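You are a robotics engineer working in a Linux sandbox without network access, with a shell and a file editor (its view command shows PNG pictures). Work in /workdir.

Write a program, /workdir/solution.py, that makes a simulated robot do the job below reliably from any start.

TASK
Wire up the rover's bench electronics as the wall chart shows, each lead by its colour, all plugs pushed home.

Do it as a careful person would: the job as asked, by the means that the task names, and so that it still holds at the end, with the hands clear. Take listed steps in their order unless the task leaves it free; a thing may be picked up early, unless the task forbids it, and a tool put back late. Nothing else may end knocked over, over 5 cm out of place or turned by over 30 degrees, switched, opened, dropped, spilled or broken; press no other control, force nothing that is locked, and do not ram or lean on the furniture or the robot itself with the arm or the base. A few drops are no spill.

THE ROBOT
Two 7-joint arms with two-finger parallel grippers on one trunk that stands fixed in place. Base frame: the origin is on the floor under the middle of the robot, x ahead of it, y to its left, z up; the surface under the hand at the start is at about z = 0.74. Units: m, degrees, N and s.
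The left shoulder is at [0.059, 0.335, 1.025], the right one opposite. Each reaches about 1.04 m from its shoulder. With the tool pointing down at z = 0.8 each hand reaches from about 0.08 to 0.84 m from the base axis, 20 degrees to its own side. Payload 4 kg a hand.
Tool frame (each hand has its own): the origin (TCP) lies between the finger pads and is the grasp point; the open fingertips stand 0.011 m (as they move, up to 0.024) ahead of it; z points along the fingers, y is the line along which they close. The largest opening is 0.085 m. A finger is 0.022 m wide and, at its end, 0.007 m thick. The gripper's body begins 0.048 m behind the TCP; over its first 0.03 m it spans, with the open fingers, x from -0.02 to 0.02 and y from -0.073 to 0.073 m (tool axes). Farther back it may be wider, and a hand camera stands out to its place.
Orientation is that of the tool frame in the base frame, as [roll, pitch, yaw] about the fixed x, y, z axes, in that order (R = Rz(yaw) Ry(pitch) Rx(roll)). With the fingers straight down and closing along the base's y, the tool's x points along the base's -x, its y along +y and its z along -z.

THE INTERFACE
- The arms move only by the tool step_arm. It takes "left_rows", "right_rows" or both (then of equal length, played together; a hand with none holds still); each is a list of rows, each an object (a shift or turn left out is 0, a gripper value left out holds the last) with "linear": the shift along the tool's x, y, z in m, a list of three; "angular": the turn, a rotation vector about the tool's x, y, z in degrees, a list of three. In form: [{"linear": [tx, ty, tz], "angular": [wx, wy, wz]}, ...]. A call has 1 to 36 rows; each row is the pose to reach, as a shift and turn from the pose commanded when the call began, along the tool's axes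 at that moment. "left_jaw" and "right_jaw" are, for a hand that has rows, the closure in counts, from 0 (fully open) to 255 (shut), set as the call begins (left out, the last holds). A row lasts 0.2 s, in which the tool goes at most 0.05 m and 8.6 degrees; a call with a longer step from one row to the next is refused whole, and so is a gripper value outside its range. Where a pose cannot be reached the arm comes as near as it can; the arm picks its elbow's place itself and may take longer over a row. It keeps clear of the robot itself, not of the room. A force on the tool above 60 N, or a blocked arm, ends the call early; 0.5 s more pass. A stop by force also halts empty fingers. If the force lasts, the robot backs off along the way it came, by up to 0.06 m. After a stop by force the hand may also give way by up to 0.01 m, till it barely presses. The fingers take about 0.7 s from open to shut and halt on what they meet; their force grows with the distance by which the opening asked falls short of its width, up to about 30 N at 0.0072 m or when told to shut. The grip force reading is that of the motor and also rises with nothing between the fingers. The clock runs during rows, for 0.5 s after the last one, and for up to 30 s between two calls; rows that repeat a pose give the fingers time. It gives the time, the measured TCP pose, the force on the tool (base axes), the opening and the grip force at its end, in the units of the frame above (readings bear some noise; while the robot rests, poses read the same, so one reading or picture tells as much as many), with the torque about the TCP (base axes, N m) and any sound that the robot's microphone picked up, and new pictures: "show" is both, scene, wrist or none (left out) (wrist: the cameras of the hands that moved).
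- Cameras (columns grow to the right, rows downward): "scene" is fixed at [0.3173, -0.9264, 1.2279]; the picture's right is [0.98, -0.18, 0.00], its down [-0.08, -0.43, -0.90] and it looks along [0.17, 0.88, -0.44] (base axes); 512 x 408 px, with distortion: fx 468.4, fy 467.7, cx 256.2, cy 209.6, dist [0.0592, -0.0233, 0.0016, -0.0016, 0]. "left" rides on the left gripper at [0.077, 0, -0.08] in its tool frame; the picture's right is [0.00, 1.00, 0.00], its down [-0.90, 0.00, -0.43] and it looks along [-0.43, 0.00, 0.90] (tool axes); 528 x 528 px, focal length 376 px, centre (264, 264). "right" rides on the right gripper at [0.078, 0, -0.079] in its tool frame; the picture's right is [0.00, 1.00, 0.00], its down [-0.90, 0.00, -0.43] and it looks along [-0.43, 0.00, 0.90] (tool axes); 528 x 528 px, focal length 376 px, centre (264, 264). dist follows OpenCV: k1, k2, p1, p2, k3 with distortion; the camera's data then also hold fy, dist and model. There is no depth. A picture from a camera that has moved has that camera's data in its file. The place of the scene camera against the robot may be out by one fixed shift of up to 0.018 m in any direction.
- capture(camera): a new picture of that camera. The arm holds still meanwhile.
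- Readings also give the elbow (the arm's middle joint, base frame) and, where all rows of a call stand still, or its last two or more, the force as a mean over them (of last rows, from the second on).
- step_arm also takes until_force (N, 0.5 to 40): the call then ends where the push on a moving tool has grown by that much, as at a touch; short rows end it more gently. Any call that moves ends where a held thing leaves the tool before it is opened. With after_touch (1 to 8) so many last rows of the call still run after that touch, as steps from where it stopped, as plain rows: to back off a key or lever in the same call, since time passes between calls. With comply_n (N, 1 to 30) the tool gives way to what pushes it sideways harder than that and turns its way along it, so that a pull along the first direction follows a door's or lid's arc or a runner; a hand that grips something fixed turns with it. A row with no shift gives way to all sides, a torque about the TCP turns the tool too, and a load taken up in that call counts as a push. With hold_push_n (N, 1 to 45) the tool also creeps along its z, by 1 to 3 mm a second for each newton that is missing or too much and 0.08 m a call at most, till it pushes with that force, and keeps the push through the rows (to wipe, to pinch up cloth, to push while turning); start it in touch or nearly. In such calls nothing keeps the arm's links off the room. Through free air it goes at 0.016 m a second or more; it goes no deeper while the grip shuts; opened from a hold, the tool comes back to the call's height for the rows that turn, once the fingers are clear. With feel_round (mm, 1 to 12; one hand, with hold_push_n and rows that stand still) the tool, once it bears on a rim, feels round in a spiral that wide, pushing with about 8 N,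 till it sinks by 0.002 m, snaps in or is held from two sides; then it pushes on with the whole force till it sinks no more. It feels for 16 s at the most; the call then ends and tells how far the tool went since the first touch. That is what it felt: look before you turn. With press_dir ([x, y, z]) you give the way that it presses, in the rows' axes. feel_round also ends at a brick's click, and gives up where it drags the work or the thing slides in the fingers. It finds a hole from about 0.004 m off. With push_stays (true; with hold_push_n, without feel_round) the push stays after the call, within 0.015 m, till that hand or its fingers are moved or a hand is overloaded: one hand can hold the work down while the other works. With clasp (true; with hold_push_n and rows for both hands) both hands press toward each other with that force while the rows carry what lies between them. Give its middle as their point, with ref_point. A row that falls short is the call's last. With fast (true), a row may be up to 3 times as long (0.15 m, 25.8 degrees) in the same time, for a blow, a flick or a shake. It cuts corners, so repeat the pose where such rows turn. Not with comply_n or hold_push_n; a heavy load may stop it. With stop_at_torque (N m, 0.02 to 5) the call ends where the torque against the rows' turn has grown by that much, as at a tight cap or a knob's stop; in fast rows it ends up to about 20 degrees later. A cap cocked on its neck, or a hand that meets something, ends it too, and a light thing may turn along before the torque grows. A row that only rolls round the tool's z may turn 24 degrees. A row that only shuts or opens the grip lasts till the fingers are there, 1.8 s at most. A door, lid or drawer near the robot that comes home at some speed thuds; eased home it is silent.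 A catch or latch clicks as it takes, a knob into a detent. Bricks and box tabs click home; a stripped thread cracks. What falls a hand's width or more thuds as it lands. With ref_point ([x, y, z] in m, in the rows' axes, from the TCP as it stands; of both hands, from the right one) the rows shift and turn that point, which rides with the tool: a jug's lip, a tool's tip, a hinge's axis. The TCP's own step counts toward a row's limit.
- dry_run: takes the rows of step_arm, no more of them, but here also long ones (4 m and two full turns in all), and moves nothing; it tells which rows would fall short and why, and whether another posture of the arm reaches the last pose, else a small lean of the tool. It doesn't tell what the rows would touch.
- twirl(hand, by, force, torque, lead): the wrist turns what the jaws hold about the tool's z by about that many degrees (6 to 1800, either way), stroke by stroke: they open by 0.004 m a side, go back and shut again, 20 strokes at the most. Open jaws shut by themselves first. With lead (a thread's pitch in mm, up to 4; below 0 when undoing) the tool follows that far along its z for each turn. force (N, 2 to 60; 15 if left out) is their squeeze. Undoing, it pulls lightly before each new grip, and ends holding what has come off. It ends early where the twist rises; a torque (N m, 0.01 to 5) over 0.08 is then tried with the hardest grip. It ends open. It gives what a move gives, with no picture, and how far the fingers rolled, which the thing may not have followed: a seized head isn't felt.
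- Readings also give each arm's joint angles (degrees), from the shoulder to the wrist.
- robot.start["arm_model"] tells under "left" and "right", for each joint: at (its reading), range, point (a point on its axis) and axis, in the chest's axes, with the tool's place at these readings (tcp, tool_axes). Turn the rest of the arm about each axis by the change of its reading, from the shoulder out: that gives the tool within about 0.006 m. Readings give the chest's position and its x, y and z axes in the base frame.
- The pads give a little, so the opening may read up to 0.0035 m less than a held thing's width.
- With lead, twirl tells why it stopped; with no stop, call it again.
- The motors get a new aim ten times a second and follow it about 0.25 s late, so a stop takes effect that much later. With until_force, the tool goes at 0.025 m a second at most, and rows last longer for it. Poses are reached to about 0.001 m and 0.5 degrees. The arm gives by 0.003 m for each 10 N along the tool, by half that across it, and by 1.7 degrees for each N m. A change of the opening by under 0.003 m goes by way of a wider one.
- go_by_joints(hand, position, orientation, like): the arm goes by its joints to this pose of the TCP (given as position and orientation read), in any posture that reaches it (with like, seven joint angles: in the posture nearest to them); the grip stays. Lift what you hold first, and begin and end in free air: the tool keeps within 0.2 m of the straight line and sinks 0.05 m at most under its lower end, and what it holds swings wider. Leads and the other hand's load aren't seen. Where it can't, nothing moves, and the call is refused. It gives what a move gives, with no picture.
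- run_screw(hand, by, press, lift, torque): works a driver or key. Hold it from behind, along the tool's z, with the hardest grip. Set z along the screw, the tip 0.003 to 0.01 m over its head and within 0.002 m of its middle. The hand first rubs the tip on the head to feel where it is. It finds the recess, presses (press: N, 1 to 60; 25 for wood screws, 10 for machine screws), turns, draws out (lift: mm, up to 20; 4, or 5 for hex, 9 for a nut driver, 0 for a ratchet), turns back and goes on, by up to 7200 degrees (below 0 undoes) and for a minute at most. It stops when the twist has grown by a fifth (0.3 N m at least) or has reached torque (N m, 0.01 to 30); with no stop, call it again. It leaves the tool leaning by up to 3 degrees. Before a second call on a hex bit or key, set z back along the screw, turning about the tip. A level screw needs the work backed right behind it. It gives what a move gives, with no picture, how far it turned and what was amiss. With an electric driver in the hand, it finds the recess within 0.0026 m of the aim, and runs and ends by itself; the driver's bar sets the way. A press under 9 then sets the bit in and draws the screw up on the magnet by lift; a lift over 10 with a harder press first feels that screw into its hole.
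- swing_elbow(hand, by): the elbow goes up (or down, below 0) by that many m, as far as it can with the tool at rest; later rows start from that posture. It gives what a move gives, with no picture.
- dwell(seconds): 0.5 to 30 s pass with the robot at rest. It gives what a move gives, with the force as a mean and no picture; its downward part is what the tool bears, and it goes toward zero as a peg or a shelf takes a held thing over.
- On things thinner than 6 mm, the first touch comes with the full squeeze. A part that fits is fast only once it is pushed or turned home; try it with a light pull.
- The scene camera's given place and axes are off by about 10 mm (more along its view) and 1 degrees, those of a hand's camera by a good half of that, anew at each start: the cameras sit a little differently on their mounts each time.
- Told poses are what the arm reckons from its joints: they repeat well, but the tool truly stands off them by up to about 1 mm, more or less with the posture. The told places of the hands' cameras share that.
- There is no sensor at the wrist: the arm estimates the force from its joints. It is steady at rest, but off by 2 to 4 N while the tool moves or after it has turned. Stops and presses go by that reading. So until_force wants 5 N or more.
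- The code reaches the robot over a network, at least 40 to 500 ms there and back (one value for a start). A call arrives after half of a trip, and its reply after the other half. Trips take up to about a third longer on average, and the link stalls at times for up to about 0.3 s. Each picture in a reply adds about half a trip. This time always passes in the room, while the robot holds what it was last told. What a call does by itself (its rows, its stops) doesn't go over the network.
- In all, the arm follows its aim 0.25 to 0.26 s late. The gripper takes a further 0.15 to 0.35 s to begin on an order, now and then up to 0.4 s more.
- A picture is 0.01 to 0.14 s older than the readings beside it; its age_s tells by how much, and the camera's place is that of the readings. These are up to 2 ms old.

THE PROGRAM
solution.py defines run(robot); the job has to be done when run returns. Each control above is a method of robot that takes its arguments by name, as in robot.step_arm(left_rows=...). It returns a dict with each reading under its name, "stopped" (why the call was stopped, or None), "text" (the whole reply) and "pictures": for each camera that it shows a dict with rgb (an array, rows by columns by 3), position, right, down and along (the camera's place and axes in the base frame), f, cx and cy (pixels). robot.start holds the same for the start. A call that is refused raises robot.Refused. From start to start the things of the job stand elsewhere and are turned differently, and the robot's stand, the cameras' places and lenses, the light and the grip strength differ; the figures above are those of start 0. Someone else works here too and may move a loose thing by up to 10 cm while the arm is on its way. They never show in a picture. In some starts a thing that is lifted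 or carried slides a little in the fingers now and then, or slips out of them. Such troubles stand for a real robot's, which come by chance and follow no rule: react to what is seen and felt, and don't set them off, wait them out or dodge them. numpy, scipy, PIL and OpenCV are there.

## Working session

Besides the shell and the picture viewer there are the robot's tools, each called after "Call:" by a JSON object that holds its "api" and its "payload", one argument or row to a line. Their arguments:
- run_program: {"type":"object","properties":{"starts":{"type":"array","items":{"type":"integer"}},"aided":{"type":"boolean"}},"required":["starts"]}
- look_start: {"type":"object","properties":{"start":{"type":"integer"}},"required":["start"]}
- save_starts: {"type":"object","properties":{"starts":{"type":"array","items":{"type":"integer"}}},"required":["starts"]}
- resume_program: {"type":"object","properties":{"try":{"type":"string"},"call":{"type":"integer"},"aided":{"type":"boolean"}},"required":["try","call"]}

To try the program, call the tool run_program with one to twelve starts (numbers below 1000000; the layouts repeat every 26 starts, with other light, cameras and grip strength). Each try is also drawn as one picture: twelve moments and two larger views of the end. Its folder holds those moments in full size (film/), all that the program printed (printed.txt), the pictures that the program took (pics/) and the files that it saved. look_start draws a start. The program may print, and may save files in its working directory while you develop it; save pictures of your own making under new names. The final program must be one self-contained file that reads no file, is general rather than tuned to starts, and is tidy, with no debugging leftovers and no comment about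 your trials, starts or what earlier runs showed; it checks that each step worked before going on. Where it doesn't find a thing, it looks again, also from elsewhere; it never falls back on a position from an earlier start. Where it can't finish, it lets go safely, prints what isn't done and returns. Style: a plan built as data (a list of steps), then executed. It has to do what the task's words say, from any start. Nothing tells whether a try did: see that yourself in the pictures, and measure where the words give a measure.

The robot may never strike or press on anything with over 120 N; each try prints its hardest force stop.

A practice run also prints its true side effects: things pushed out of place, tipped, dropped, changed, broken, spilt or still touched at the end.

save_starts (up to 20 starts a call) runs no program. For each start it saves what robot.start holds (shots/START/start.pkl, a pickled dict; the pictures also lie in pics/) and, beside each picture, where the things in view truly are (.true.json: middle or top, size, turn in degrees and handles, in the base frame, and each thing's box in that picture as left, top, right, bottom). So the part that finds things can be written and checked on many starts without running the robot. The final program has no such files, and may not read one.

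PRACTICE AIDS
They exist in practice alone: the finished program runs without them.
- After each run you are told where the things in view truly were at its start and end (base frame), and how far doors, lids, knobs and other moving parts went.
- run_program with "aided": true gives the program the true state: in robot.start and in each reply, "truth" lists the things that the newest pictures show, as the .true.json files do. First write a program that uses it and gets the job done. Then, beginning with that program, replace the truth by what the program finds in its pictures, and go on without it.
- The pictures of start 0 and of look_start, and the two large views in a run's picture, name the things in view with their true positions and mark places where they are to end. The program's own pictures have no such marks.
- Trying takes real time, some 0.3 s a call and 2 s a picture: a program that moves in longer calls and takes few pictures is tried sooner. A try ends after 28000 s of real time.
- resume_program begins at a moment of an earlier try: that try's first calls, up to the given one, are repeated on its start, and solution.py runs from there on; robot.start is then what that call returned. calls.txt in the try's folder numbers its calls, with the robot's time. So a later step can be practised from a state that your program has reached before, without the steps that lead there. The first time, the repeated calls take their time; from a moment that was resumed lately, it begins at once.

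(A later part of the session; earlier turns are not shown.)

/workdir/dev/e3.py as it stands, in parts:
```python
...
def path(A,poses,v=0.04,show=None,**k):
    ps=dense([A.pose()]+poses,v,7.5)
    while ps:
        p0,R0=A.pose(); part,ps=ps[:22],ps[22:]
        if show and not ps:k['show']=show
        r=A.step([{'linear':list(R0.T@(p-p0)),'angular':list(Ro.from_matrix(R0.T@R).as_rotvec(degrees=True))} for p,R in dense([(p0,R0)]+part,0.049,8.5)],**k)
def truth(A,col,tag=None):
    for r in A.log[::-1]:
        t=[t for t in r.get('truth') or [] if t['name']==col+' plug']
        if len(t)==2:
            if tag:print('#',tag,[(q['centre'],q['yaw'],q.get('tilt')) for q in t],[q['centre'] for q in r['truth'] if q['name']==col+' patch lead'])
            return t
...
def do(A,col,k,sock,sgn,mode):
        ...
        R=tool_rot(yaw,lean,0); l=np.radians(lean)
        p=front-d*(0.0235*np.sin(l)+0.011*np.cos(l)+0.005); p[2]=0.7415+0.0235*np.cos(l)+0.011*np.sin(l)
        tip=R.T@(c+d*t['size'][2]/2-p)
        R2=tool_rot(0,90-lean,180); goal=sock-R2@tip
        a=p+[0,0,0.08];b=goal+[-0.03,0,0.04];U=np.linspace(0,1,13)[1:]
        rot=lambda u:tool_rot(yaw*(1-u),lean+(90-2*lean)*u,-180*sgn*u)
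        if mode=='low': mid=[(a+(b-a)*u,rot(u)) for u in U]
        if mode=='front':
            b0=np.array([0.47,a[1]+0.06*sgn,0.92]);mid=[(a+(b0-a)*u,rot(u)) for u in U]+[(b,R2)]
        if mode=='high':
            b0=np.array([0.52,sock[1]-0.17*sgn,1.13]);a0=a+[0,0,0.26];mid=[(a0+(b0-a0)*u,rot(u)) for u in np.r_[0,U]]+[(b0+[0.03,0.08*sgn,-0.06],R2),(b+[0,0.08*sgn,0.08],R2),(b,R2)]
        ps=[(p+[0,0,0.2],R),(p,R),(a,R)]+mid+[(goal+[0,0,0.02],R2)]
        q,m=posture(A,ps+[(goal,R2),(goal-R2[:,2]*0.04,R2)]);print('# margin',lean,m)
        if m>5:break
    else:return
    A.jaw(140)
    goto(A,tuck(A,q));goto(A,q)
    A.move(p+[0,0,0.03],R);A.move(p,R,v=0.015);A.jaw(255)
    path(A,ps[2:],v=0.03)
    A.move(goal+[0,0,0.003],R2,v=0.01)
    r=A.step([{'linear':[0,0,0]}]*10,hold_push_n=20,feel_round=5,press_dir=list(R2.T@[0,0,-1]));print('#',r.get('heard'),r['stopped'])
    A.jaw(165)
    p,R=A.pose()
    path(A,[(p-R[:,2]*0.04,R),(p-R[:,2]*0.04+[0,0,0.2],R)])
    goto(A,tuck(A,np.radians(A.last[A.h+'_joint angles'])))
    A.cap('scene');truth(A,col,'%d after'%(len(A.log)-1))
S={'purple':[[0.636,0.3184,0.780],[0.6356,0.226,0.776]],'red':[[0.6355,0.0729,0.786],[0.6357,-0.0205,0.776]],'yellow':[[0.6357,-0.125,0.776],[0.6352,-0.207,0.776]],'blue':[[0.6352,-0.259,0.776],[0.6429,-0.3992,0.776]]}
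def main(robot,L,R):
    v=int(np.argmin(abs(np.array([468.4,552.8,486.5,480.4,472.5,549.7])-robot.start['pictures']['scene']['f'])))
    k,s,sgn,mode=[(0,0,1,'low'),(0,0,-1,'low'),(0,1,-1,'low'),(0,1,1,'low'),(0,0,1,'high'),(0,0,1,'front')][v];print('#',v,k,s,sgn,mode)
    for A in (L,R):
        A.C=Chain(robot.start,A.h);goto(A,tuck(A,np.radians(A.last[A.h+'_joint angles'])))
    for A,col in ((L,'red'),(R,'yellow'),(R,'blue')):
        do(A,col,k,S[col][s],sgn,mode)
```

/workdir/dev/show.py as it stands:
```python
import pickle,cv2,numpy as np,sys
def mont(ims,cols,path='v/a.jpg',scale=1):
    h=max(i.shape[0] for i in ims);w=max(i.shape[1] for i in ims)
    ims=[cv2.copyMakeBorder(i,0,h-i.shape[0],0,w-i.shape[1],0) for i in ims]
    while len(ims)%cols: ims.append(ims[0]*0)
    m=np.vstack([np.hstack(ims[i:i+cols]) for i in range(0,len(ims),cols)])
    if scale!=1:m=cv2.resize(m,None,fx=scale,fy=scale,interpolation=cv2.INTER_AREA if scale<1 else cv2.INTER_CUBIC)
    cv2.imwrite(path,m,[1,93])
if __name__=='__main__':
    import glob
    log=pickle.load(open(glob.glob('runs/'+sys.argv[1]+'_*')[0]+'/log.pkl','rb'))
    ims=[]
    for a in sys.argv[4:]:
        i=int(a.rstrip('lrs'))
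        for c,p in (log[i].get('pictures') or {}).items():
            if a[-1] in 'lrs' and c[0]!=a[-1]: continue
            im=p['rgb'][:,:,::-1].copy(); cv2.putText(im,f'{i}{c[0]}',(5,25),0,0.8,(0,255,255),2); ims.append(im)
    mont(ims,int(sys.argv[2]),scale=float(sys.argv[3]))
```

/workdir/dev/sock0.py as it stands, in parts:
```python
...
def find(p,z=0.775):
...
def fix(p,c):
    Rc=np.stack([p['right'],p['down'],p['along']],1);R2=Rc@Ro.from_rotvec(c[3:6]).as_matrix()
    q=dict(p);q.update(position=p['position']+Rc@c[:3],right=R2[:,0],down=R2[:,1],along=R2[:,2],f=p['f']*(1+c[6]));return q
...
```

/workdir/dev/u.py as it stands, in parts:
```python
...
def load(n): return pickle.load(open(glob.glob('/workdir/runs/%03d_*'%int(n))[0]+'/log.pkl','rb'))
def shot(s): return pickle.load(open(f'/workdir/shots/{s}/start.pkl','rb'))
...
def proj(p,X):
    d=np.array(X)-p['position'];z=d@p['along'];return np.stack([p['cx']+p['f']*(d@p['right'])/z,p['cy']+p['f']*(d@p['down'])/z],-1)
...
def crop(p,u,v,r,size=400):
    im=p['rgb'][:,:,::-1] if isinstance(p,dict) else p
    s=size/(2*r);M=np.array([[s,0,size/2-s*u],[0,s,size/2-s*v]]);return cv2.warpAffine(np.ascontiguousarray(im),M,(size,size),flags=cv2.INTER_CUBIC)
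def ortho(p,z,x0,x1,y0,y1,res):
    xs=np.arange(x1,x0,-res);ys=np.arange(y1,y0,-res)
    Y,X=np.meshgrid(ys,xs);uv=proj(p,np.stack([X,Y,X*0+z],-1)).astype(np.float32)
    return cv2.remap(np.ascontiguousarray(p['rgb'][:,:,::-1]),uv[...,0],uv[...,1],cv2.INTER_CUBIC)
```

```bash
cd /workdir; ls -d runs/*; for d in $(ls -d runs/* | tail -6); do echo $d; grep -a '^#' $d/printed.txt | tr -d ',' | cut -c1-150; done
```

```text
runs/002_start1
runs/004_start0
runs/005_start0
runs/006_start0
runs/008_start0
runs/008_start104
runs/008_start130
runs/008_start26
runs/008_start52
runs/008_start78
runs/008_start0
# 0 0 0 1 low
# red before [([0.441 0.007 0.748] 120.0 90) ([0.481 -0.062 0.748] 118.0 89)] [[0.367 -0.079 0.744]]
# margin 20 15.532087908567615
# snap stopped in row 10 (left hand): it sank and bears again or is held from two sides; the commanded pose is now the measured one
# 18 after [([0.633 0.07 0.801] -90.0 2) ([0.565 -0.117 0.749] 29.0 90)] [[0.556 0.014 0.775]]
# yellow before [([0.518 -0.107 0.748] 94.0 90) ([0.523 -0.187 0.748] 93.0 90)] [[0.414 -0.153 0.743]]
# margin 20 29.837238473851457
# snap stopped in row 10 (right hand): it sank and bears again or is held from two sides; the commanded pose is now the measured one
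# 33 after [([0.634 -0.127 0.791] -90.0 1) ([0.568 -0.199 0.756] 128.0 54)] [[0.608 -0.221 0.84]]
# blue before [([0.452 -0.269 0.747] 121.0 90) ([0.493 -0.337 0.747] 121.0 90)] [[0.38 -0.36 0.744]]
# margin 20 -10.574676511717207
# margin 12 -147.55763253406377
runs/008_start104
# 4 0 0 1 high
# red before [([0.441 0.007 0.748] 120.0 90) ([0.481 -0.062 0.748] 118.0 89)] [[0.367 -0.079 0.744]]
# margin 20 9.006844886651894
# None stopped in row 10 (left hand): it sank and bears again or is held from two sides; the commanded pose is now the measured one
# 19 after [([0.632 0.069 0.802] -92.0 5) ([0.546 -0.054 0.753] 129.0 68)] [[0.617 0.034 0.797]]
# yellow before [([0.519 -0.107 0.748] 97.0 90) ([0.523 -0.187 0.748] 93.0 90)] [[0.415 -0.154 0.743]]
# margin 20 15.003337774481246
# snap stopped in row 10 (right hand): it sank and bears again or is held from two sides; the commanded pose is now the measured one
# 36 after [([0.633 -0.127 0.792] -90.0 4) ([0.536 -0.246 0.754] 92.0 67)] [[0.648 -0.206 0.782]]
# blue before [([0.452 -0.269 0.747] 121.0 90) ([0.493 -0.337 0.747] 121.0 90)] [[0.38 -0.36 0.744]]
# margin 20 2.392524194261267
# margin 12 -364.9846321201736
runs/008_start130
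# 5 0 0 1 front
# red before [([0.441 0.007 0.748] 120.0 90) ([0.481 -0.062 0.748] 118.0 89)] [[0.367 -0.079 0.744]]
# margin 20 7.6823900050871226
# snap stopped in row 10 (left hand): it sank and bears again or is held from two sides; the commanded pose is now the measured one
# 17 after [([0.633 0.07 0.801] -90.0 2) ([0.567 -0.13 0.749] 31.0 90)] [[0.557 0.006 0.775]]
# yellow before [([0.518 -0.107 0.748] 94.0 90) ([0.523 -0.187 0.748] 93.0 90)] [[0.414 -0.153 0.743]]
# margin 20 29.810175240417706
# snap stopped in row 10 (right hand): it sank and bears again or is held from two sides; the commanded pose is now the measured one
# 33 after [([0.633 -0.127 0.791] -91.0 2) ([0.559 -0.304 0.749] 29.0 90)] [[0.555 -0.175 0.77]]
# blue before [([0.452 -0.269 0.747] 121.0 90) ([0.493 -0.337 0.747] 121.0 90)] [[0.38 -0.36 0.744]]
# margin 20 -1182.7943634151757
# margin 12 -1182.5015907768372
runs/008_start26
# 1 0 0 -1 low
# red before [([0.441 0.007 0.748] 120.0 90) ([0.481 -0.062 0.748] 118.0 89)] [[0.367 -0.079 0.744]]
# margin 20 29.85837142643988
# snap stopped in row 10 (left hand): it sank and bears again or is held from two sides; the commanded pose is now the measured one
# 17 after [([0.633 0.07 0.801] -90.0 2) ([0.51 0.001 0.748] -102.0 90)] [[0.596 0.107 0.805]]
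# yellow before [([0.518 -0.107 0.748] 94.0 90) ([0.523 -0.187 0.748] 93.0 90)] [[0.414 -0.153 0.743]]
# margin 20 14.93125333901982
# snap stopped in row 10 (right hand): it sank and bears again or is held from two sides; the commanded pose is now the measured one
# 32 after [([0.634 -0.127 0.791] -91.0 1) ([0.529 -0.174 0.748] -56.0 90)] [[0.597 -0.075 0.804]]
# blue before [([0.452 -0.269 0.747] 121.0 90) ([0.493 -0.337 0.747] 121.0 90)] [[0.38 -0.36 0.744]]
# margin 20 -58.356672368861965
# margin 12 -197.26219086890129
runs/008_start52
# 2 0 1 -1 low
# red before [([0.441 0.007 0.748] 120.0 90) ([0.481 -0.062 0.748] 118.0 89)] [[0.367 -0.079 0.744]]
# margin 20 29.89575284462832
# snap stopped in row 10 (left hand): it sank and bears again or is held from two sides; the commanded pose is now the measured one
# 19 after [([0.634 -0.023 0.791] -90.0 1) ([0.495 -0.051 0.748] -68.0 90)] [[0.587 0.033 0.807]]
# yellow before [([0.518 -0.107 0.748] 94.0 90) ([0.523 -0.187 0.748] 93.0 90)] [[0.414 -0.153 0.743]]
# margin 20 11.063055111546829
# snap stopped in row 10 (right hand): it sank and bears again or is held from two sides; the commanded pose is now the measured one
# 34 after [([0.634 -0.208 0.791] -91.0 1) ([0.533 -0.194 0.753] -130.0 71)] [[0.622 -0.142 0.832]]
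# blue before [([0.452 -0.269 0.747] 121.0 90) ([0.493 -0.337 0.747] 121.0 90)] [[0.38 -0.36 0.744]]
# margin 20 4.316863606278528
# margin 12 0.0
runs/008_start78
# 3 0 1 1 low
# red before [([0.441 0.007 0.748] 120.0 90) ([0.481 -0.062 0.748] 118.0 89)] [[0.367 -0.079 0.744]]
# margin 20 20.30779545509037
# snap stopped in row 10 (left hand): it sank and bears again or is held from two sides; the commanded pose is now the measured one
# 18 after [([0.633 -0.023 0.792] -90.0 3) ([0.464 -0.078 0.749] 137.0 86)] [[0.575 -0.113 0.803]]
# yellow before [([0.52 -0.107 0.748] 94.0 90) ([0.523 -0.187 0.748] 93.0 90)] [[0.415 -0.153 0.743]]
# margin 20 23.351180945013336
# snap stopped in row 10 (right hand): it sank and bears again or is held from two sides; the commanded pose is now the measured one
# 33 after [([0.635 -0.208 0.791] -90.0 1) ([0.56 -0.221 0.748] 161.0 90)] [[0.588 -0.29 0.798]]
# blue before [([0.452 -0.268 0.747] 122.0 90) ([0.493 -0.337 0.747] 121.0 90)] [[0.38 -0.36 0.744]]
# margin 20 9.69220748083143
# None None
# 48 after [([0.596 -0.359 0.747] -71.0 90) ([0.501 -0.34 0.749] -8.0 95)] [[0.531 -0.442 0.749]]
```

```bash
cd /workdir; ls -l --time-style=full-iso runs/008*/log.pkl | cut -c30-; cat > /tmp/a.py <<'E'
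from u import *
ims=[[],[]]
for s in [0,26,52,78,104,130]:
    L=pickle.load(open(f'runs/008_start{s}/log.pkl','rb'))
    P=[r['pictures']['scene'] for r in L[1:] if 'scene' in (r.get('pictures') or {})]
    for k,y in enumerate([0,-0.17]):
        u,v=proj(P[k],[0.57,y,0.79]);im=crop(P[k],u,v,70 if k==0 else 85,300);cv2.putText(im,str(s),(5,25),0,0.8,(0,255,255),2);ims[k].append(im)
mont(ims[0]+ims[1],6)
E
./py /tmp/a.py; grep -a -v '^#' runs/008_start78/printed.txt | sed -n '1,2p;34,47p' | tr -d ',' | cut -c1-250
```

```text
126 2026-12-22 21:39:35.816882706 +0000 runs/008_start0/log.pkl
638 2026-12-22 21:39:27.016882384 +0000 runs/008_start104/log.pkl
081 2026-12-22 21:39:45.647388404 +0000 runs/008_start130/log.pkl
742 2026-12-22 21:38:57.777442257 +0000 runs/008_start26/log.pkl
658 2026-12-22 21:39:02.690460764 +0000 runs/008_start52/log.pkl
150 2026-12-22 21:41:24.820886690 +0000 runs/008_start78/log.pkl
1 joints 2.8 [0.2654 0.3754 1.1127] [  0. -22.   0. 112.   9.  81. 142.] [-0.8 -21.9 -0.3 111.9 8.6 81.0 142.0] None
2 joints 7.2 [ 0.2276 -0.4954  1.1541] [  0. -22.   0. 112.  33.  88. 140.] [0.3 -22.2 0.2 112.1 32.7 88.0 140.1] None
36 joints 108.8 [ 0.4453 -0.2722  0.9673] [ -53.   61. -113.  119. -113.  -79.  -43.] [-54.3 58.1 -110.5 119.4 -114.2 -74.8 -40.8] None
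37 right t 110.6 [0.4448 -0.2708 0.798] [179.6 20.1 -148.2] F [-1.8 -2.1 -0.8] w 0.0387 0.1 q [-47.8 72.9 -87.5 132.7 -84.2 -64.6 -57.0] None []
38 right t 112.0 [0.4455 -0.2722 0.7667] [179.9 19.6 -147.6] F [-3.2 -1.0 -0.3] w 0.0387 0.1 q [-46.6 76.6 -83.2 133.2 -78.2 -64.7 -58.6] None []
39 right t 113.6 [0.4455 -0.2722 0.7671] [-179.6 19.9 -147.5] F [-3.5 -0.5 -0.3] w 0.0179 43.6 q [-46.4 76.5 -83.1 133.6 -77.4 -64.9 -59.4] None [('left_mean force' [4.18 -1.83 0.82]) ('right_mean force' [-3.57 -0.75 -0.26])]
40 right t 118.8 [0.5623 -0.3737 0.8489] [-134.2 -43.2 -50.0] F [-4.0 -2.6 0.0] w 0.0179 44.0 q [-60.5 76.4 -67.7 142.5 -14.6 -65.6 37.7] None []
41 right t 121.0 [0.6217 -0.3985 0.8298] [-178.8 -70.0 -1.2] F [-3.8 -2.9 -2.3] w 0.0179 43.9 q [-52.1 79.1 -51.5 134.6 6.8 -75.0 57.6] None []
42 right t 122.2 [0.6231 -0.3995 0.8187] [179.4 -70.4 0.4] F [-4.8 -1.7 6.6] w 0.0179 43.6 q [-51.6 80.8 -49.9 133.8 8.8 -76.1 57.9] None []
43 right t 135.0 [0.6257 -0.3897 0.8188] [179.5 -70.4 0.6] F [-5.8 -3.5 7.0] w 0.0179 43.2 q [-49.2 80.0 -48.9 133.6 8.2 -77.3 56.2] None [('left_mean force' [3.69 -0.25 0.24]) ('right_mean force' [-3.72 -3.25 6.69]) ('the right tool went since the f
44 right t 137.2 [0.6259 -0.3901 0.8186] [179.4 -70.4 0.6] F [-2.3 -4.2 -1.8] w 0.0272 0.1 q [-49.2 80.0 -48.8 133.7 8.3 -77.4 56.1] None [('left_mean force' [4.49 -1.85 0.39]) ('right_mean force' [-2.42 -4.24 -1.63])]
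45 right t 139.7 [0.5904 -0.3896 1.0273] [-179.8 -70.0 -0.2] F [-1.2 -2.6 -1.5] w 0.0301 0.0 q [-64.8 41.5 -73.9 138.7 -20.3 -51.0 50.1] None []
46 joints 142.5 [ 0.642  -0.3911  1.2495] [-32.  10. -37. 125. -20. -51.  50.] [-32.7 9.7 -37.2 125.4 -20.0 -51.0 49.9] None
47 joints 145.9 [ 0.4115 -0.4121  1.6405] [  0. -22.   0. 112. -20. -51.  50.] [-0.4 -22.0 -0.1 112.1 -19.9 -50.8 49.7] None
                                                                                                                                                                                                                                                          
```

View /workdir/v/a.jpg

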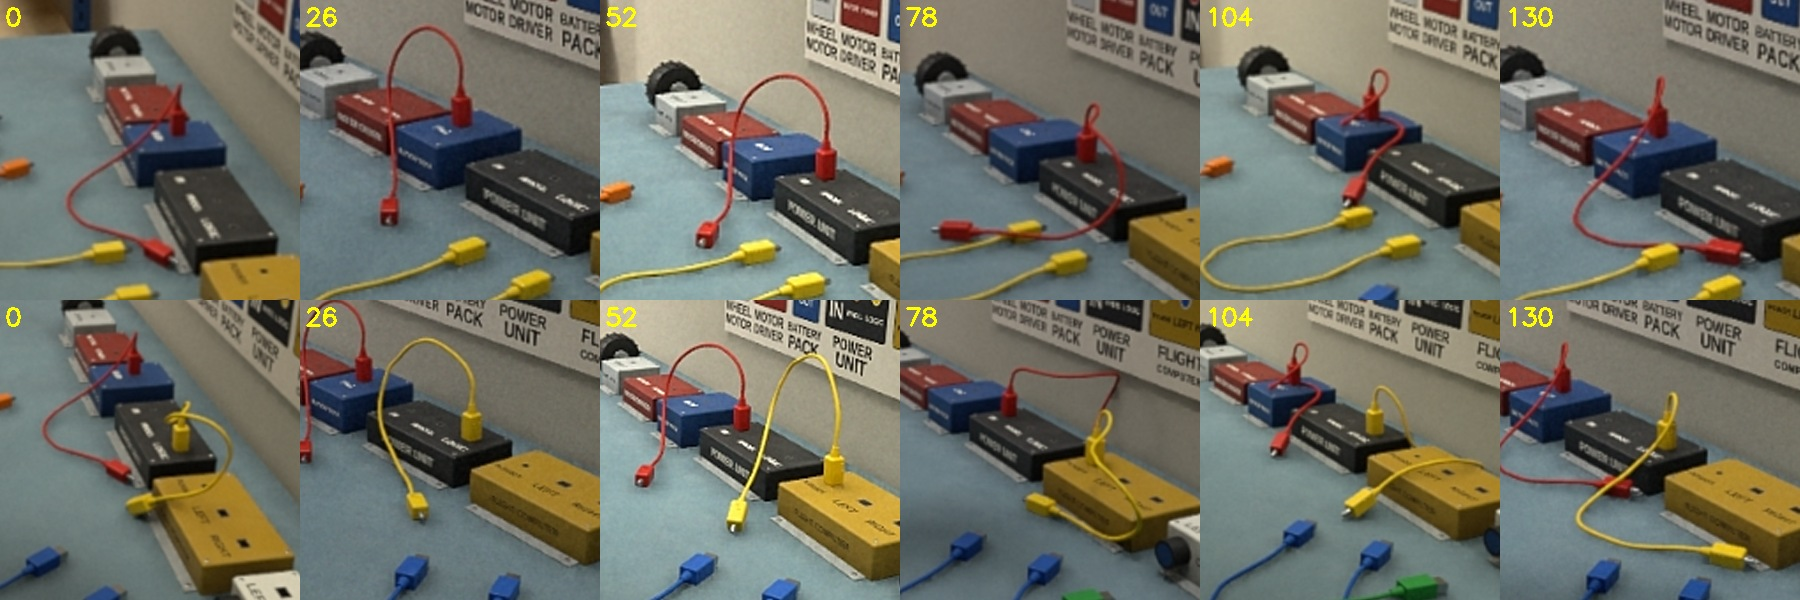

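```bash
cd /workdir; ./py - <<'E'
s=open('dev/e3.py').read()
s=s.replace("    path(A,ps[2:],v=0.03)\n","""    for i in range(2,len(ps),3): path(A,ps[i:i+3],v=0.03,show='scene');truth(A,col,'%d'%(len(A.log)-1))
""").replace("path(A,[(p-R[:,2]*0.04,R),(p-R[:,2]*0.04+[0,0,0.2],R)])","""for e in ([0,0,0],[0,0,0.08],[0,0,0.2]):path(A,[(p-R[:,2]*0.04+e,R)],show='scene');truth(A,col,'%d'%(len(A.log)-1))""")
s=s.replace("((L,'red'),(R,'yellow'),(R,'blue'))","((R,'yellow'),(R,'blue'))").replace("do(A,col,k,S[col][s],sgn,mode)","do(A,col,k,S[col][s],sgn,mode) if col=='yellow' else do(A,col,1,[0.6351,-0.311,0.776],-sgn,mode)").replace("if m>5:break","if m>-5:break").replace("b0=np.array([0.47,","b0=np.array([0.47 if col=='yellow' else 0.58,")
open('dev/e4.py','w').write(s)
E
cat dev/base.py dev/kin.py dev/e4.py > solution.py
cat > /tmp/a.py <<'E'
from sock0 import *
for s in range(26):
    d=shot(s);f=sorted([m for h in ('left','right') for m,*_ in find(d['pictures'][h])],key=lambda m:-m[1]);print(s,' '.join('%.3f,%.2f'%tuple(m[:2]) for m in f[:1]+f[-1:]),end=' | ')
E
./py /tmp/a.py
```

```text
0 0.648,0.33 0.622,-0.40 | 1 0.685,0.27 0.701,-0.43 | 2 0.694,0.47 0.699,-0.33 | 3 0.683,-0.02 0.690,-0.46 | 4 0.692,0.12 0.682,-0.36 | 5 0.638,0.32 0.642,-0.47 | 6 0.693,0.17 0.677,-0.36 | 7 0.739,0.22 0.746,-0.40 | 8 0.738,0.23 0.742,-0.40 | 9 0.681,0.32 0.700,-0.38 | 10 0.675,0.33 0.682,-0.22 | 11 0.645,0.42 0.645,-0.36 | 12 0.689,0.32 0.686,-0.31 | 13 0.688,0.32 0.694,-0.42 | 14 0.686,0.26 0.687,-0.36 | 15 0.633,0.31 0.649,-0.47 | 16 0.638,0.41 0.645,-0.37 | 17 0.680,0.31 0.687,-0.31 | 18 0.691,0.26 0.688,-0.45 | 19 0.754,0.33 0.731,-0.30 | 20 0.741,0.26 0.724,-0.26 | 21 0.692,0.31 0.686,-0.39 | 22 0.748,0.32 0.747,-0.30 | 23 0.641,0.42 0.635,-0.36 | 24 0.678,0.17 0.675,-0.35 | 25 0.629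,0.32 0.643,-0.37 | 
```

Call:
{"api": "run_program", "payload": {
  "starts": [26,130],
  "aided": true
}}

```text
start 26: the program ran to its end; ended at 107 s after 44 calls; force stops 0; side effects: none; picture: runs/009_start26/film.png
truly, at the start (base frame, m): purple patch lead middle [0.32, 0.251, 0.742]; purple plug middle [0.414, 0.316, 0.748], turned 104.0 degrees; purple plug middle [0.434, 0.238, 0.748], turned 104.0 degrees; orange patch lead middle [0.341, 0.085, 0.743]; orange plug middle [0.423, 0.164, 0.748], turned 114.0 degrees; orange plug middle [0.455, 0.091, 0.748], turned 114.0 degrees; red patch lead middle [0.367, -0.079, 0.744]; red plug middle [0.441, 0.007, 0.748], turned 120.0 degrees; red plug middle [0.481, -0.062, 0.748], turned 118.0 degrees; yellow patch lead middle [0.414, -0.153, 0.743]; yellow plug middle [0.518, -0.107, 0.748], turned 94.0 degrees; yellow plug middle [0.523, -0.187, 0.748], turned 93.0 degrees; blue patch lead middle [0.38, -0.36, 0.744]; blue plug middle [0.452, -0.269, 0.747], turned 121.0 degrees; blue plug middle [0.493, -0.337, 0.747], turned 121.0 degrees; green patch lead middle [0.381, -0.435, 0.744]
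truly, at the end (base frame, m): purple patch lead middle [0.32, 0.251, 0.742]; purple plug middle [0.414, 0.316, 0.748], turned 104.0 degrees; purple plug middle [0.434, 0.238, 0.748], turned 104.0 degrees; orange patch lead middle [0.341, 0.085, 0.743]; orange plug middle [0.423, 0.164, 0.748], turned 114.0 degrees; orange plug middle [0.455, 0.091, 0.748], turned 114.0 degrees; red patch lead middle [0.364, -0.075, 0.743]; red plug middle [0.441, 0.007, 0.748], turned 120.0 degrees; red plug middle [0.478, -0.06, 0.748], turned 114.0 degrees; yellow patch lead middle [0.597, -0.073, 0.805]; yellow plug middle [0.633, -0.127, 0.792], turned -91.0 degrees; yellow plug middle [0.535, -0.172, 0.748], turned -54.0 degrees; blue patch lead middle [0.565, -0.338, 0.781]; blue plug middle [0.478, -0.208, 0.747], turned -155.0 degrees; blue plug middle [0.634, -0.312, 0.79], turned -90.0 degrees; green patch lead middle [0.511, -0.405, 0.748]

start 130: the program ran to its end; ended at 105 s after 43 calls; force stops 0; side effects: none; picture: runs/009_start130/film.png
truly, at the start (base frame, m): purple patch lead middle [0.32, 0.251, 0.742]; purple plug middle [0.414, 0.316, 0.748], turned 104.0 degrees; purple plug middle [0.434, 0.238, 0.748], turned 104.0 degrees; orange patch lead middle [0.341, 0.085, 0.743]; orange plug middle [0.423, 0.164, 0.748], turned 114.0 degrees; orange plug middle [0.455, 0.091, 0.748], turned 114.0 degrees; red patch lead middle [0.367, -0.079, 0.744]; red plug middle [0.441, 0.007, 0.748], turned 120.0 degrees; red plug middle [0.481, -0.062, 0.748], turned 118.0 degrees; yellow patch lead middle [0.414, -0.153, 0.743]; yellow plug middle [0.518, -0.107, 0.748], turned 94.0 degrees; yellow plug middle [0.523, -0.187, 0.748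], turned 93.0 degrees; blue patch lead middle [0.38, -0.36, 0.744]; blue plug middle [0.452, -0.269, 0.747], turned 121.0 degrees; blue plug middle [0.493, -0.337, 0.747], turned 121.0 degrees; green patch lead middle [0.381, -0.435, 0.744]
truly, at the end (base frame, m): purple patch lead middle [0.32, 0.251, 0.742]; purple plug middle [0.414, 0.316, 0.748], turned 104.0 degrees; purple plug middle [0.434, 0.238, 0.748], turned 104.0 degrees; orange patch lead middle [0.341, 0.085, 0.743]; orange plug middle [0.423, 0.164, 0.748], turned 114.0 degrees; orange plug middle [0.455, 0.091, 0.748], turned 114.0 degrees; red patch lead middle [0.363, -0.074, 0.743]; red plug middle [0.441, 0.007, 0.748], turned 120.0 degrees; red plug middle [0.479, -0.061, 0.748], turned 110.0 degrees; yellow patch lead middle [0.578, -0.221, 0.769]; yellow plug middle [0.633, -0.127, 0.792], turned -91.0 degrees; yellow plug middle [0.558, -0.389, 0.748], turned -1.0 degrees; blue patch lead middle [0.571, -0.278, 0.783]; blue plug middle [0.493, -0.167, 0.748], turned -164.0 degrees; blue plug middle [0.633, -0.312, 0.79], turned -90.0 degrees; green patch lead middle [0.525, -0.364, 0.754]
```

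```bash
cd /workdir; for d in $(ls -d runs/* | tail -2); do echo $d; grep -a '^#' $d/printed.txt | tr -d ',' | cut -c1-90; done; cat > /tmp/a.py <<'E'
from u import *
ims=[]
for s in [26,130]:
    L=pickle.load(open(f'runs/009_start{s}/log.pkl','rb'))
    P=[(i,r['pictures']['scene']) for i,r in enumerate(L) if i and 'scene' in (r.get('pictures') or {})]
    for k,(i,p) in enumerate(P):
        u,v=proj(p,[0.52,-0.17 if k<len(P)/2 else -0.3,0.82]);im=crop(p,u,v,110 if k<len(P)/2 else 135,220);cv2.putText(im,str(i),(5,25),0,0.8,(0,255,255),2);ims.append(im)
mont(ims,9)
E
./py /tmp/a.py
```

```text
runs/009_start130
# 5 0 0 1 front
# yellow before [([0.518 -0.107 0.748] 94.0 90) ([0.523 -0.187 0.748] 93.0 90)] [[0.414 -0
# margin 20 29.810175240417706
# 10 [([0.514 -0.097 0.841] 120.0 94) ([0.523 -0.187 0.748] 93.0 90)] [[0.419 -0.155 0.772
# 11 [([0.507 -0.081 0.862] 163.0 84) ([0.523 -0.19 0.75] 98.0 90)] [[0.43 -0.165 0.787]]
# 12 [([0.501 -0.067 0.882] -135.0 54) ([0.527 -0.204 0.748] 75.0 90)] [[0.442 -0.164 0.81
# 13 [([0.492 -0.052 0.904] -96.0 15) ([0.546 -0.21 0.748] 53.0 90)] [[0.467 -0.121 0.832]
# 14 [([0.636 -0.126 0.821] -90.0 1) ([0.55 -0.388 0.751] -1.0 90)] [[0.581 -0.22 0.784]]
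# snap stopped in row 10 (right hand): it sank and bears again or is held from two sides; 
# 18 [([0.633 -0.127 0.792] -91.0 2) ([0.558 -0.389 0.748] -1.0 90)] [[0.578 -0.221 0.769]
# 19 [([0.633 -0.127 0.792] -91.0 2) ([0.558 -0.389 0.748] -1.0 90)] [[0.578 -0.221 0.769]
# 20 [([0.633 -0.127 0.792] -91.0 2) ([0.558 -0.389 0.748] -1.0 90)] [[0.578 -0.221 0.769]
# 22 after [([0.633 -0.127 0.792] -91.0 2) ([0.558 -0.389 0.748] -1.0 90)] [[0.578 -0.221 
# blue before [([0.452 -0.269 0.747] 121.0 90) ([0.493 -0.337 0.747] 121.0 90)] [[0.38 -0.
# margin 20 -3.9474777646886894
# 30 [([0.451 -0.268 0.747] 118.0 90) ([0.511 -0.346 0.84] 89.0 94)] [[0.388 -0.345 0.774]
# 31 [([0.45 -0.265 0.747] 104.0 90) ([0.54 -0.363 0.86] 38.0 85)] [[0.414 -0.327 0.789]]
# 32 [([0.481 -0.183 0.748] 149.0 88) ([0.565 -0.378 0.883] -33.0 55)] [[0.482 -0.305 0.80
# 33 [([0.492 -0.162 0.75] -172.0 78) ([0.593 -0.396 0.904] -81.0 15)] [[0.541 -0.311 0.83
# 34 [([0.493 -0.167 0.748] -164.0 89) ([0.635 -0.311 0.822] -90.0 1)] [[0.572 -0.28 0.792
# snap stopped in row 10 (right hand): it sank and bears again or is held from two sides; 
# 38 [([0.493 -0.167 0.748] -164.0 90) ([0.633 -0.312 0.79] -90.0 2)] [[0.571 -0.278 0.783
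# 39 [([0.493 -0.167 0.748] -164.0 90) ([0.633 -0.312 0.79] -90.0 2)] [[0.571 -0.278 0.783
# 40 [([0.493 -0.167 0.748] -164.0 90) ([0.633 -0.312 0.79] -90.0 2)] [[0.571 -0.278 0.783
# 43 after [([0.493 -0.167 0.748] -164.0 90) ([0.633 -0.312 0.79] -90.0 2)] [[0.571 -0.278
runs/009_start26
# 1 0 0 -1 low
# yellow before [([0.518 -0.107 0.748] 94.0 90) ([0.523 -0.187 0.748] 93.0 90)] [[0.414 -0
# margin 20 14.93125333901982
# 9 [([0.533 -0.109 0.83] 67.0 94) ([0.524 -0.185 0.748] 84.0 90)] [[0.431 -0.12 0.769]]
# 10 [([0.556 -0.116 0.834] 22.0 84) ([0.531 -0.179 0.748] 46.0 90)] [[0.478 -0.069 0.779]
# 11 [([0.577 -0.119 0.836] -42.0 55) ([0.537 -0.176 0.751] 5.0 90)] [[0.553 -0.047 0.792]
# 12 [([0.599 -0.124 0.841] -84.0 15) ([0.534 -0.172 0.748] -107.0 89)] [[0.589 -0.064 0.8
# 13 [([0.636 -0.125 0.821] -90.0 1) ([0.535 -0.173 0.749] -111.0 86)] [[0.602 -0.073 0.82
# snap stopped in row 10 (right hand): it sank and bears again or is held from two sides; 
# 17 [([0.633 -0.127 0.792] -91.0 3) ([0.535 -0.172 0.748] -54.0 90)] [[0.597 -0.073 0.805
# 18 [([0.633 -0.127 0.792] -91.0 3) ([0.535 -0.172 0.748] -54.0 90)] [[0.597 -0.073 0.805
# 19 [([0.633 -0.127 0.792] -91.0 3) ([0.535 -0.172 0.748] -54.0 90)] [[0.597 -0.073 0.805
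# 22 after [([0.633 -0.127 0.792] -91.0 3) ([0.535 -0.172 0.748] -54.0 90)] [[0.597 -0.073
# blue before [([0.452 -0.269 0.747] 121.0 90) ([0.493 -0.337 0.747] 121.0 90)] [[0.38 -0.
# margin 20 2.4263066293808833
# 31 [([0.452 -0.269 0.747] 121.0 90) ([0.512 -0.331 0.828] 142.0 95)] [[0.405 -0.364 0.76
# 32 [([0.456 -0.269 0.747] 139.0 90) ([0.541 -0.323 0.833] 178.0 85)] [[0.453 -0.38 0.769
# 33 [([0.467 -0.227 0.747] 167.0 90) ([0.569 -0.318 0.837] -127.0 55)] [[0.493 -0.361 0.7
# 34 [([0.476 -0.209 0.748] -162.0 87) ([0.597 -0.313 0.841] -94.0 15)] [[0.546 -0.342 0.7
# 35 [([0.478 -0.208 0.748] -155.0 90) ([0.635 -0.311 0.822] -90.0 0)] [[0.567 -0.334 0.79
# snap stopped in row 10 (right hand): it sank and bears again or is held from two sides; 
# 39 [([0.478 -0.208 0.747] -155.0 90) ([0.634 -0.312 0.79] -90.0 2)] [[0.565 -0.338 0.781
# 40 [([0.478 -0.208 0.747] -155.0 90) ([0.634 -0.312 0.79] -90.0 2)] [[0.565 -0.338 0.781
# 41 [([0.478 -0.208 0.747] -155.0 90) ([0.634 -0.312 0.79] -90.0 2)] [[0.565 -0.338 0.781
# 44 after [([0.478 -0.208 0.747] -155.0 90) ([0.634 -0.312 0.79] -90.0 2)] [[0.565 -0.338
```

View /workdir/v/a.jpg

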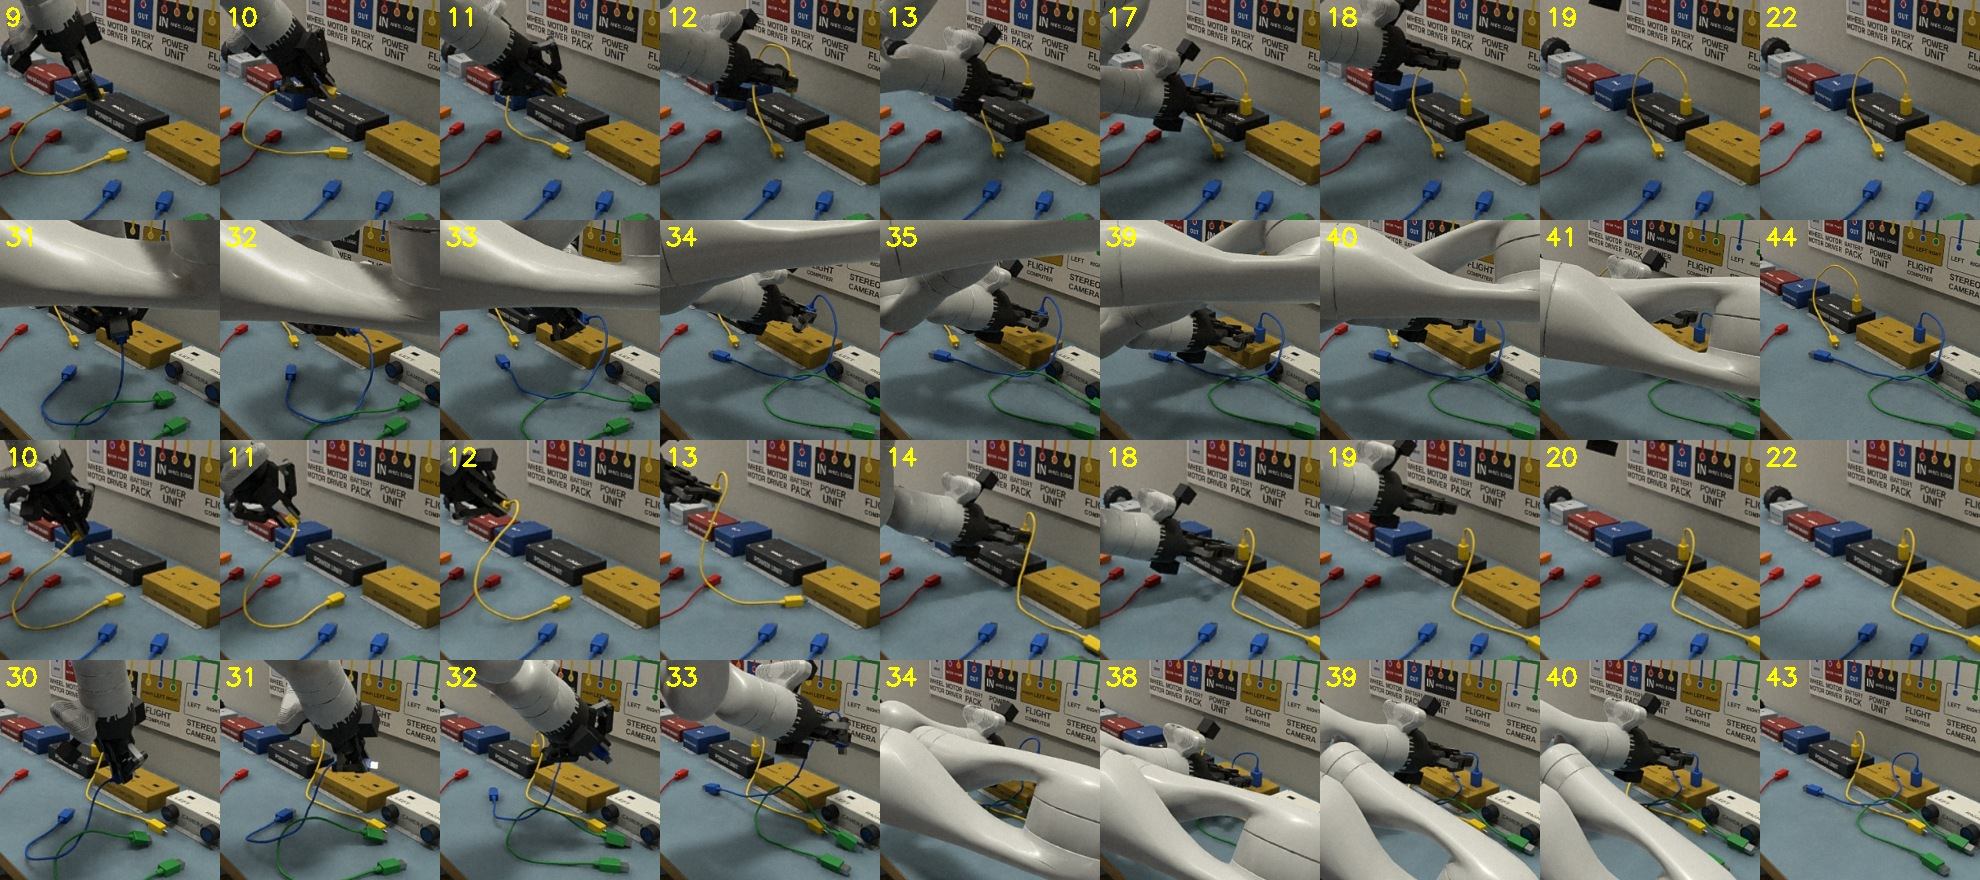

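```bash
cd /workdir; cat > /tmp/a.py <<'E'
from sock0 import *
d=shot(0);p=fix(d['pictures']['right'],np.array([-0.0006,0.0093,0.0021,-0.0175,0.0053,-0.0082,0]))
ims=[ortho(p,0.744,0.28,0.58,-0.52,-0.02,0.001)]
for s in (15,25,16):
  d=shot(s)
  for h in ('left','right'):
    p=d['pictures'][h];y=p['position'][1];ims.append(ortho(p,0.744,0.26,0.56,y-0.25,y+0.25,0.001))
mont(ims[:6],3)
o=ortho(fix(shot(0)['pictures']['right'],np.array([-0.0006,0.0093,0.0021,-0.0175,0.0053,-0.0082,0])),0.744,0.33,0.496,-0.23,-0.07,0.0005).astype(float)
m=(o[...,1]>o[...,0]*1.8)&(o[...,1]>o[...,2]*.6)
v,u=np.nonzero(m);X=np.c_[0.496-v*.0005,-0.07-u*.0005];c=np.array([0.43,-0.152]);an=np.arctan2(*(X-c).T[::-1])%(2*np.pi)
P=np.array([X[k].mean(0) for k in np.array_split(np.argsort(an),20)]);P=np.r_[[[0.4931,-0.1087]],P,[[0.498,-0.1883]]];print(P.round(3).tolist(),np.linalg.norm(np.diff(P,axis=0),axis=1).sum());np.save('dev/ushape.npy',P)
E
./py /tmp/a.py
```

```text
[[0.493, -0.109], [0.489, -0.108], [0.474, -0.109], [0.458, -0.108], [0.442, -0.107], [0.426, -0.104], [0.405, -0.102], [0.389, -0.105], [0.374, -0.114], [0.361, -0.129], [0.351, -0.148], [0.351, -0.167], [0.357, -0.184], [0.371, -0.197], [0.389, -0.203], [0.407, -0.204], [0.425, -0.204], [0.442, -0.202], [0.458, -0.197], [0.473, -0.192], [0.488, -0.188], [0.498, -0.188]] 0.3498049445996345
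```

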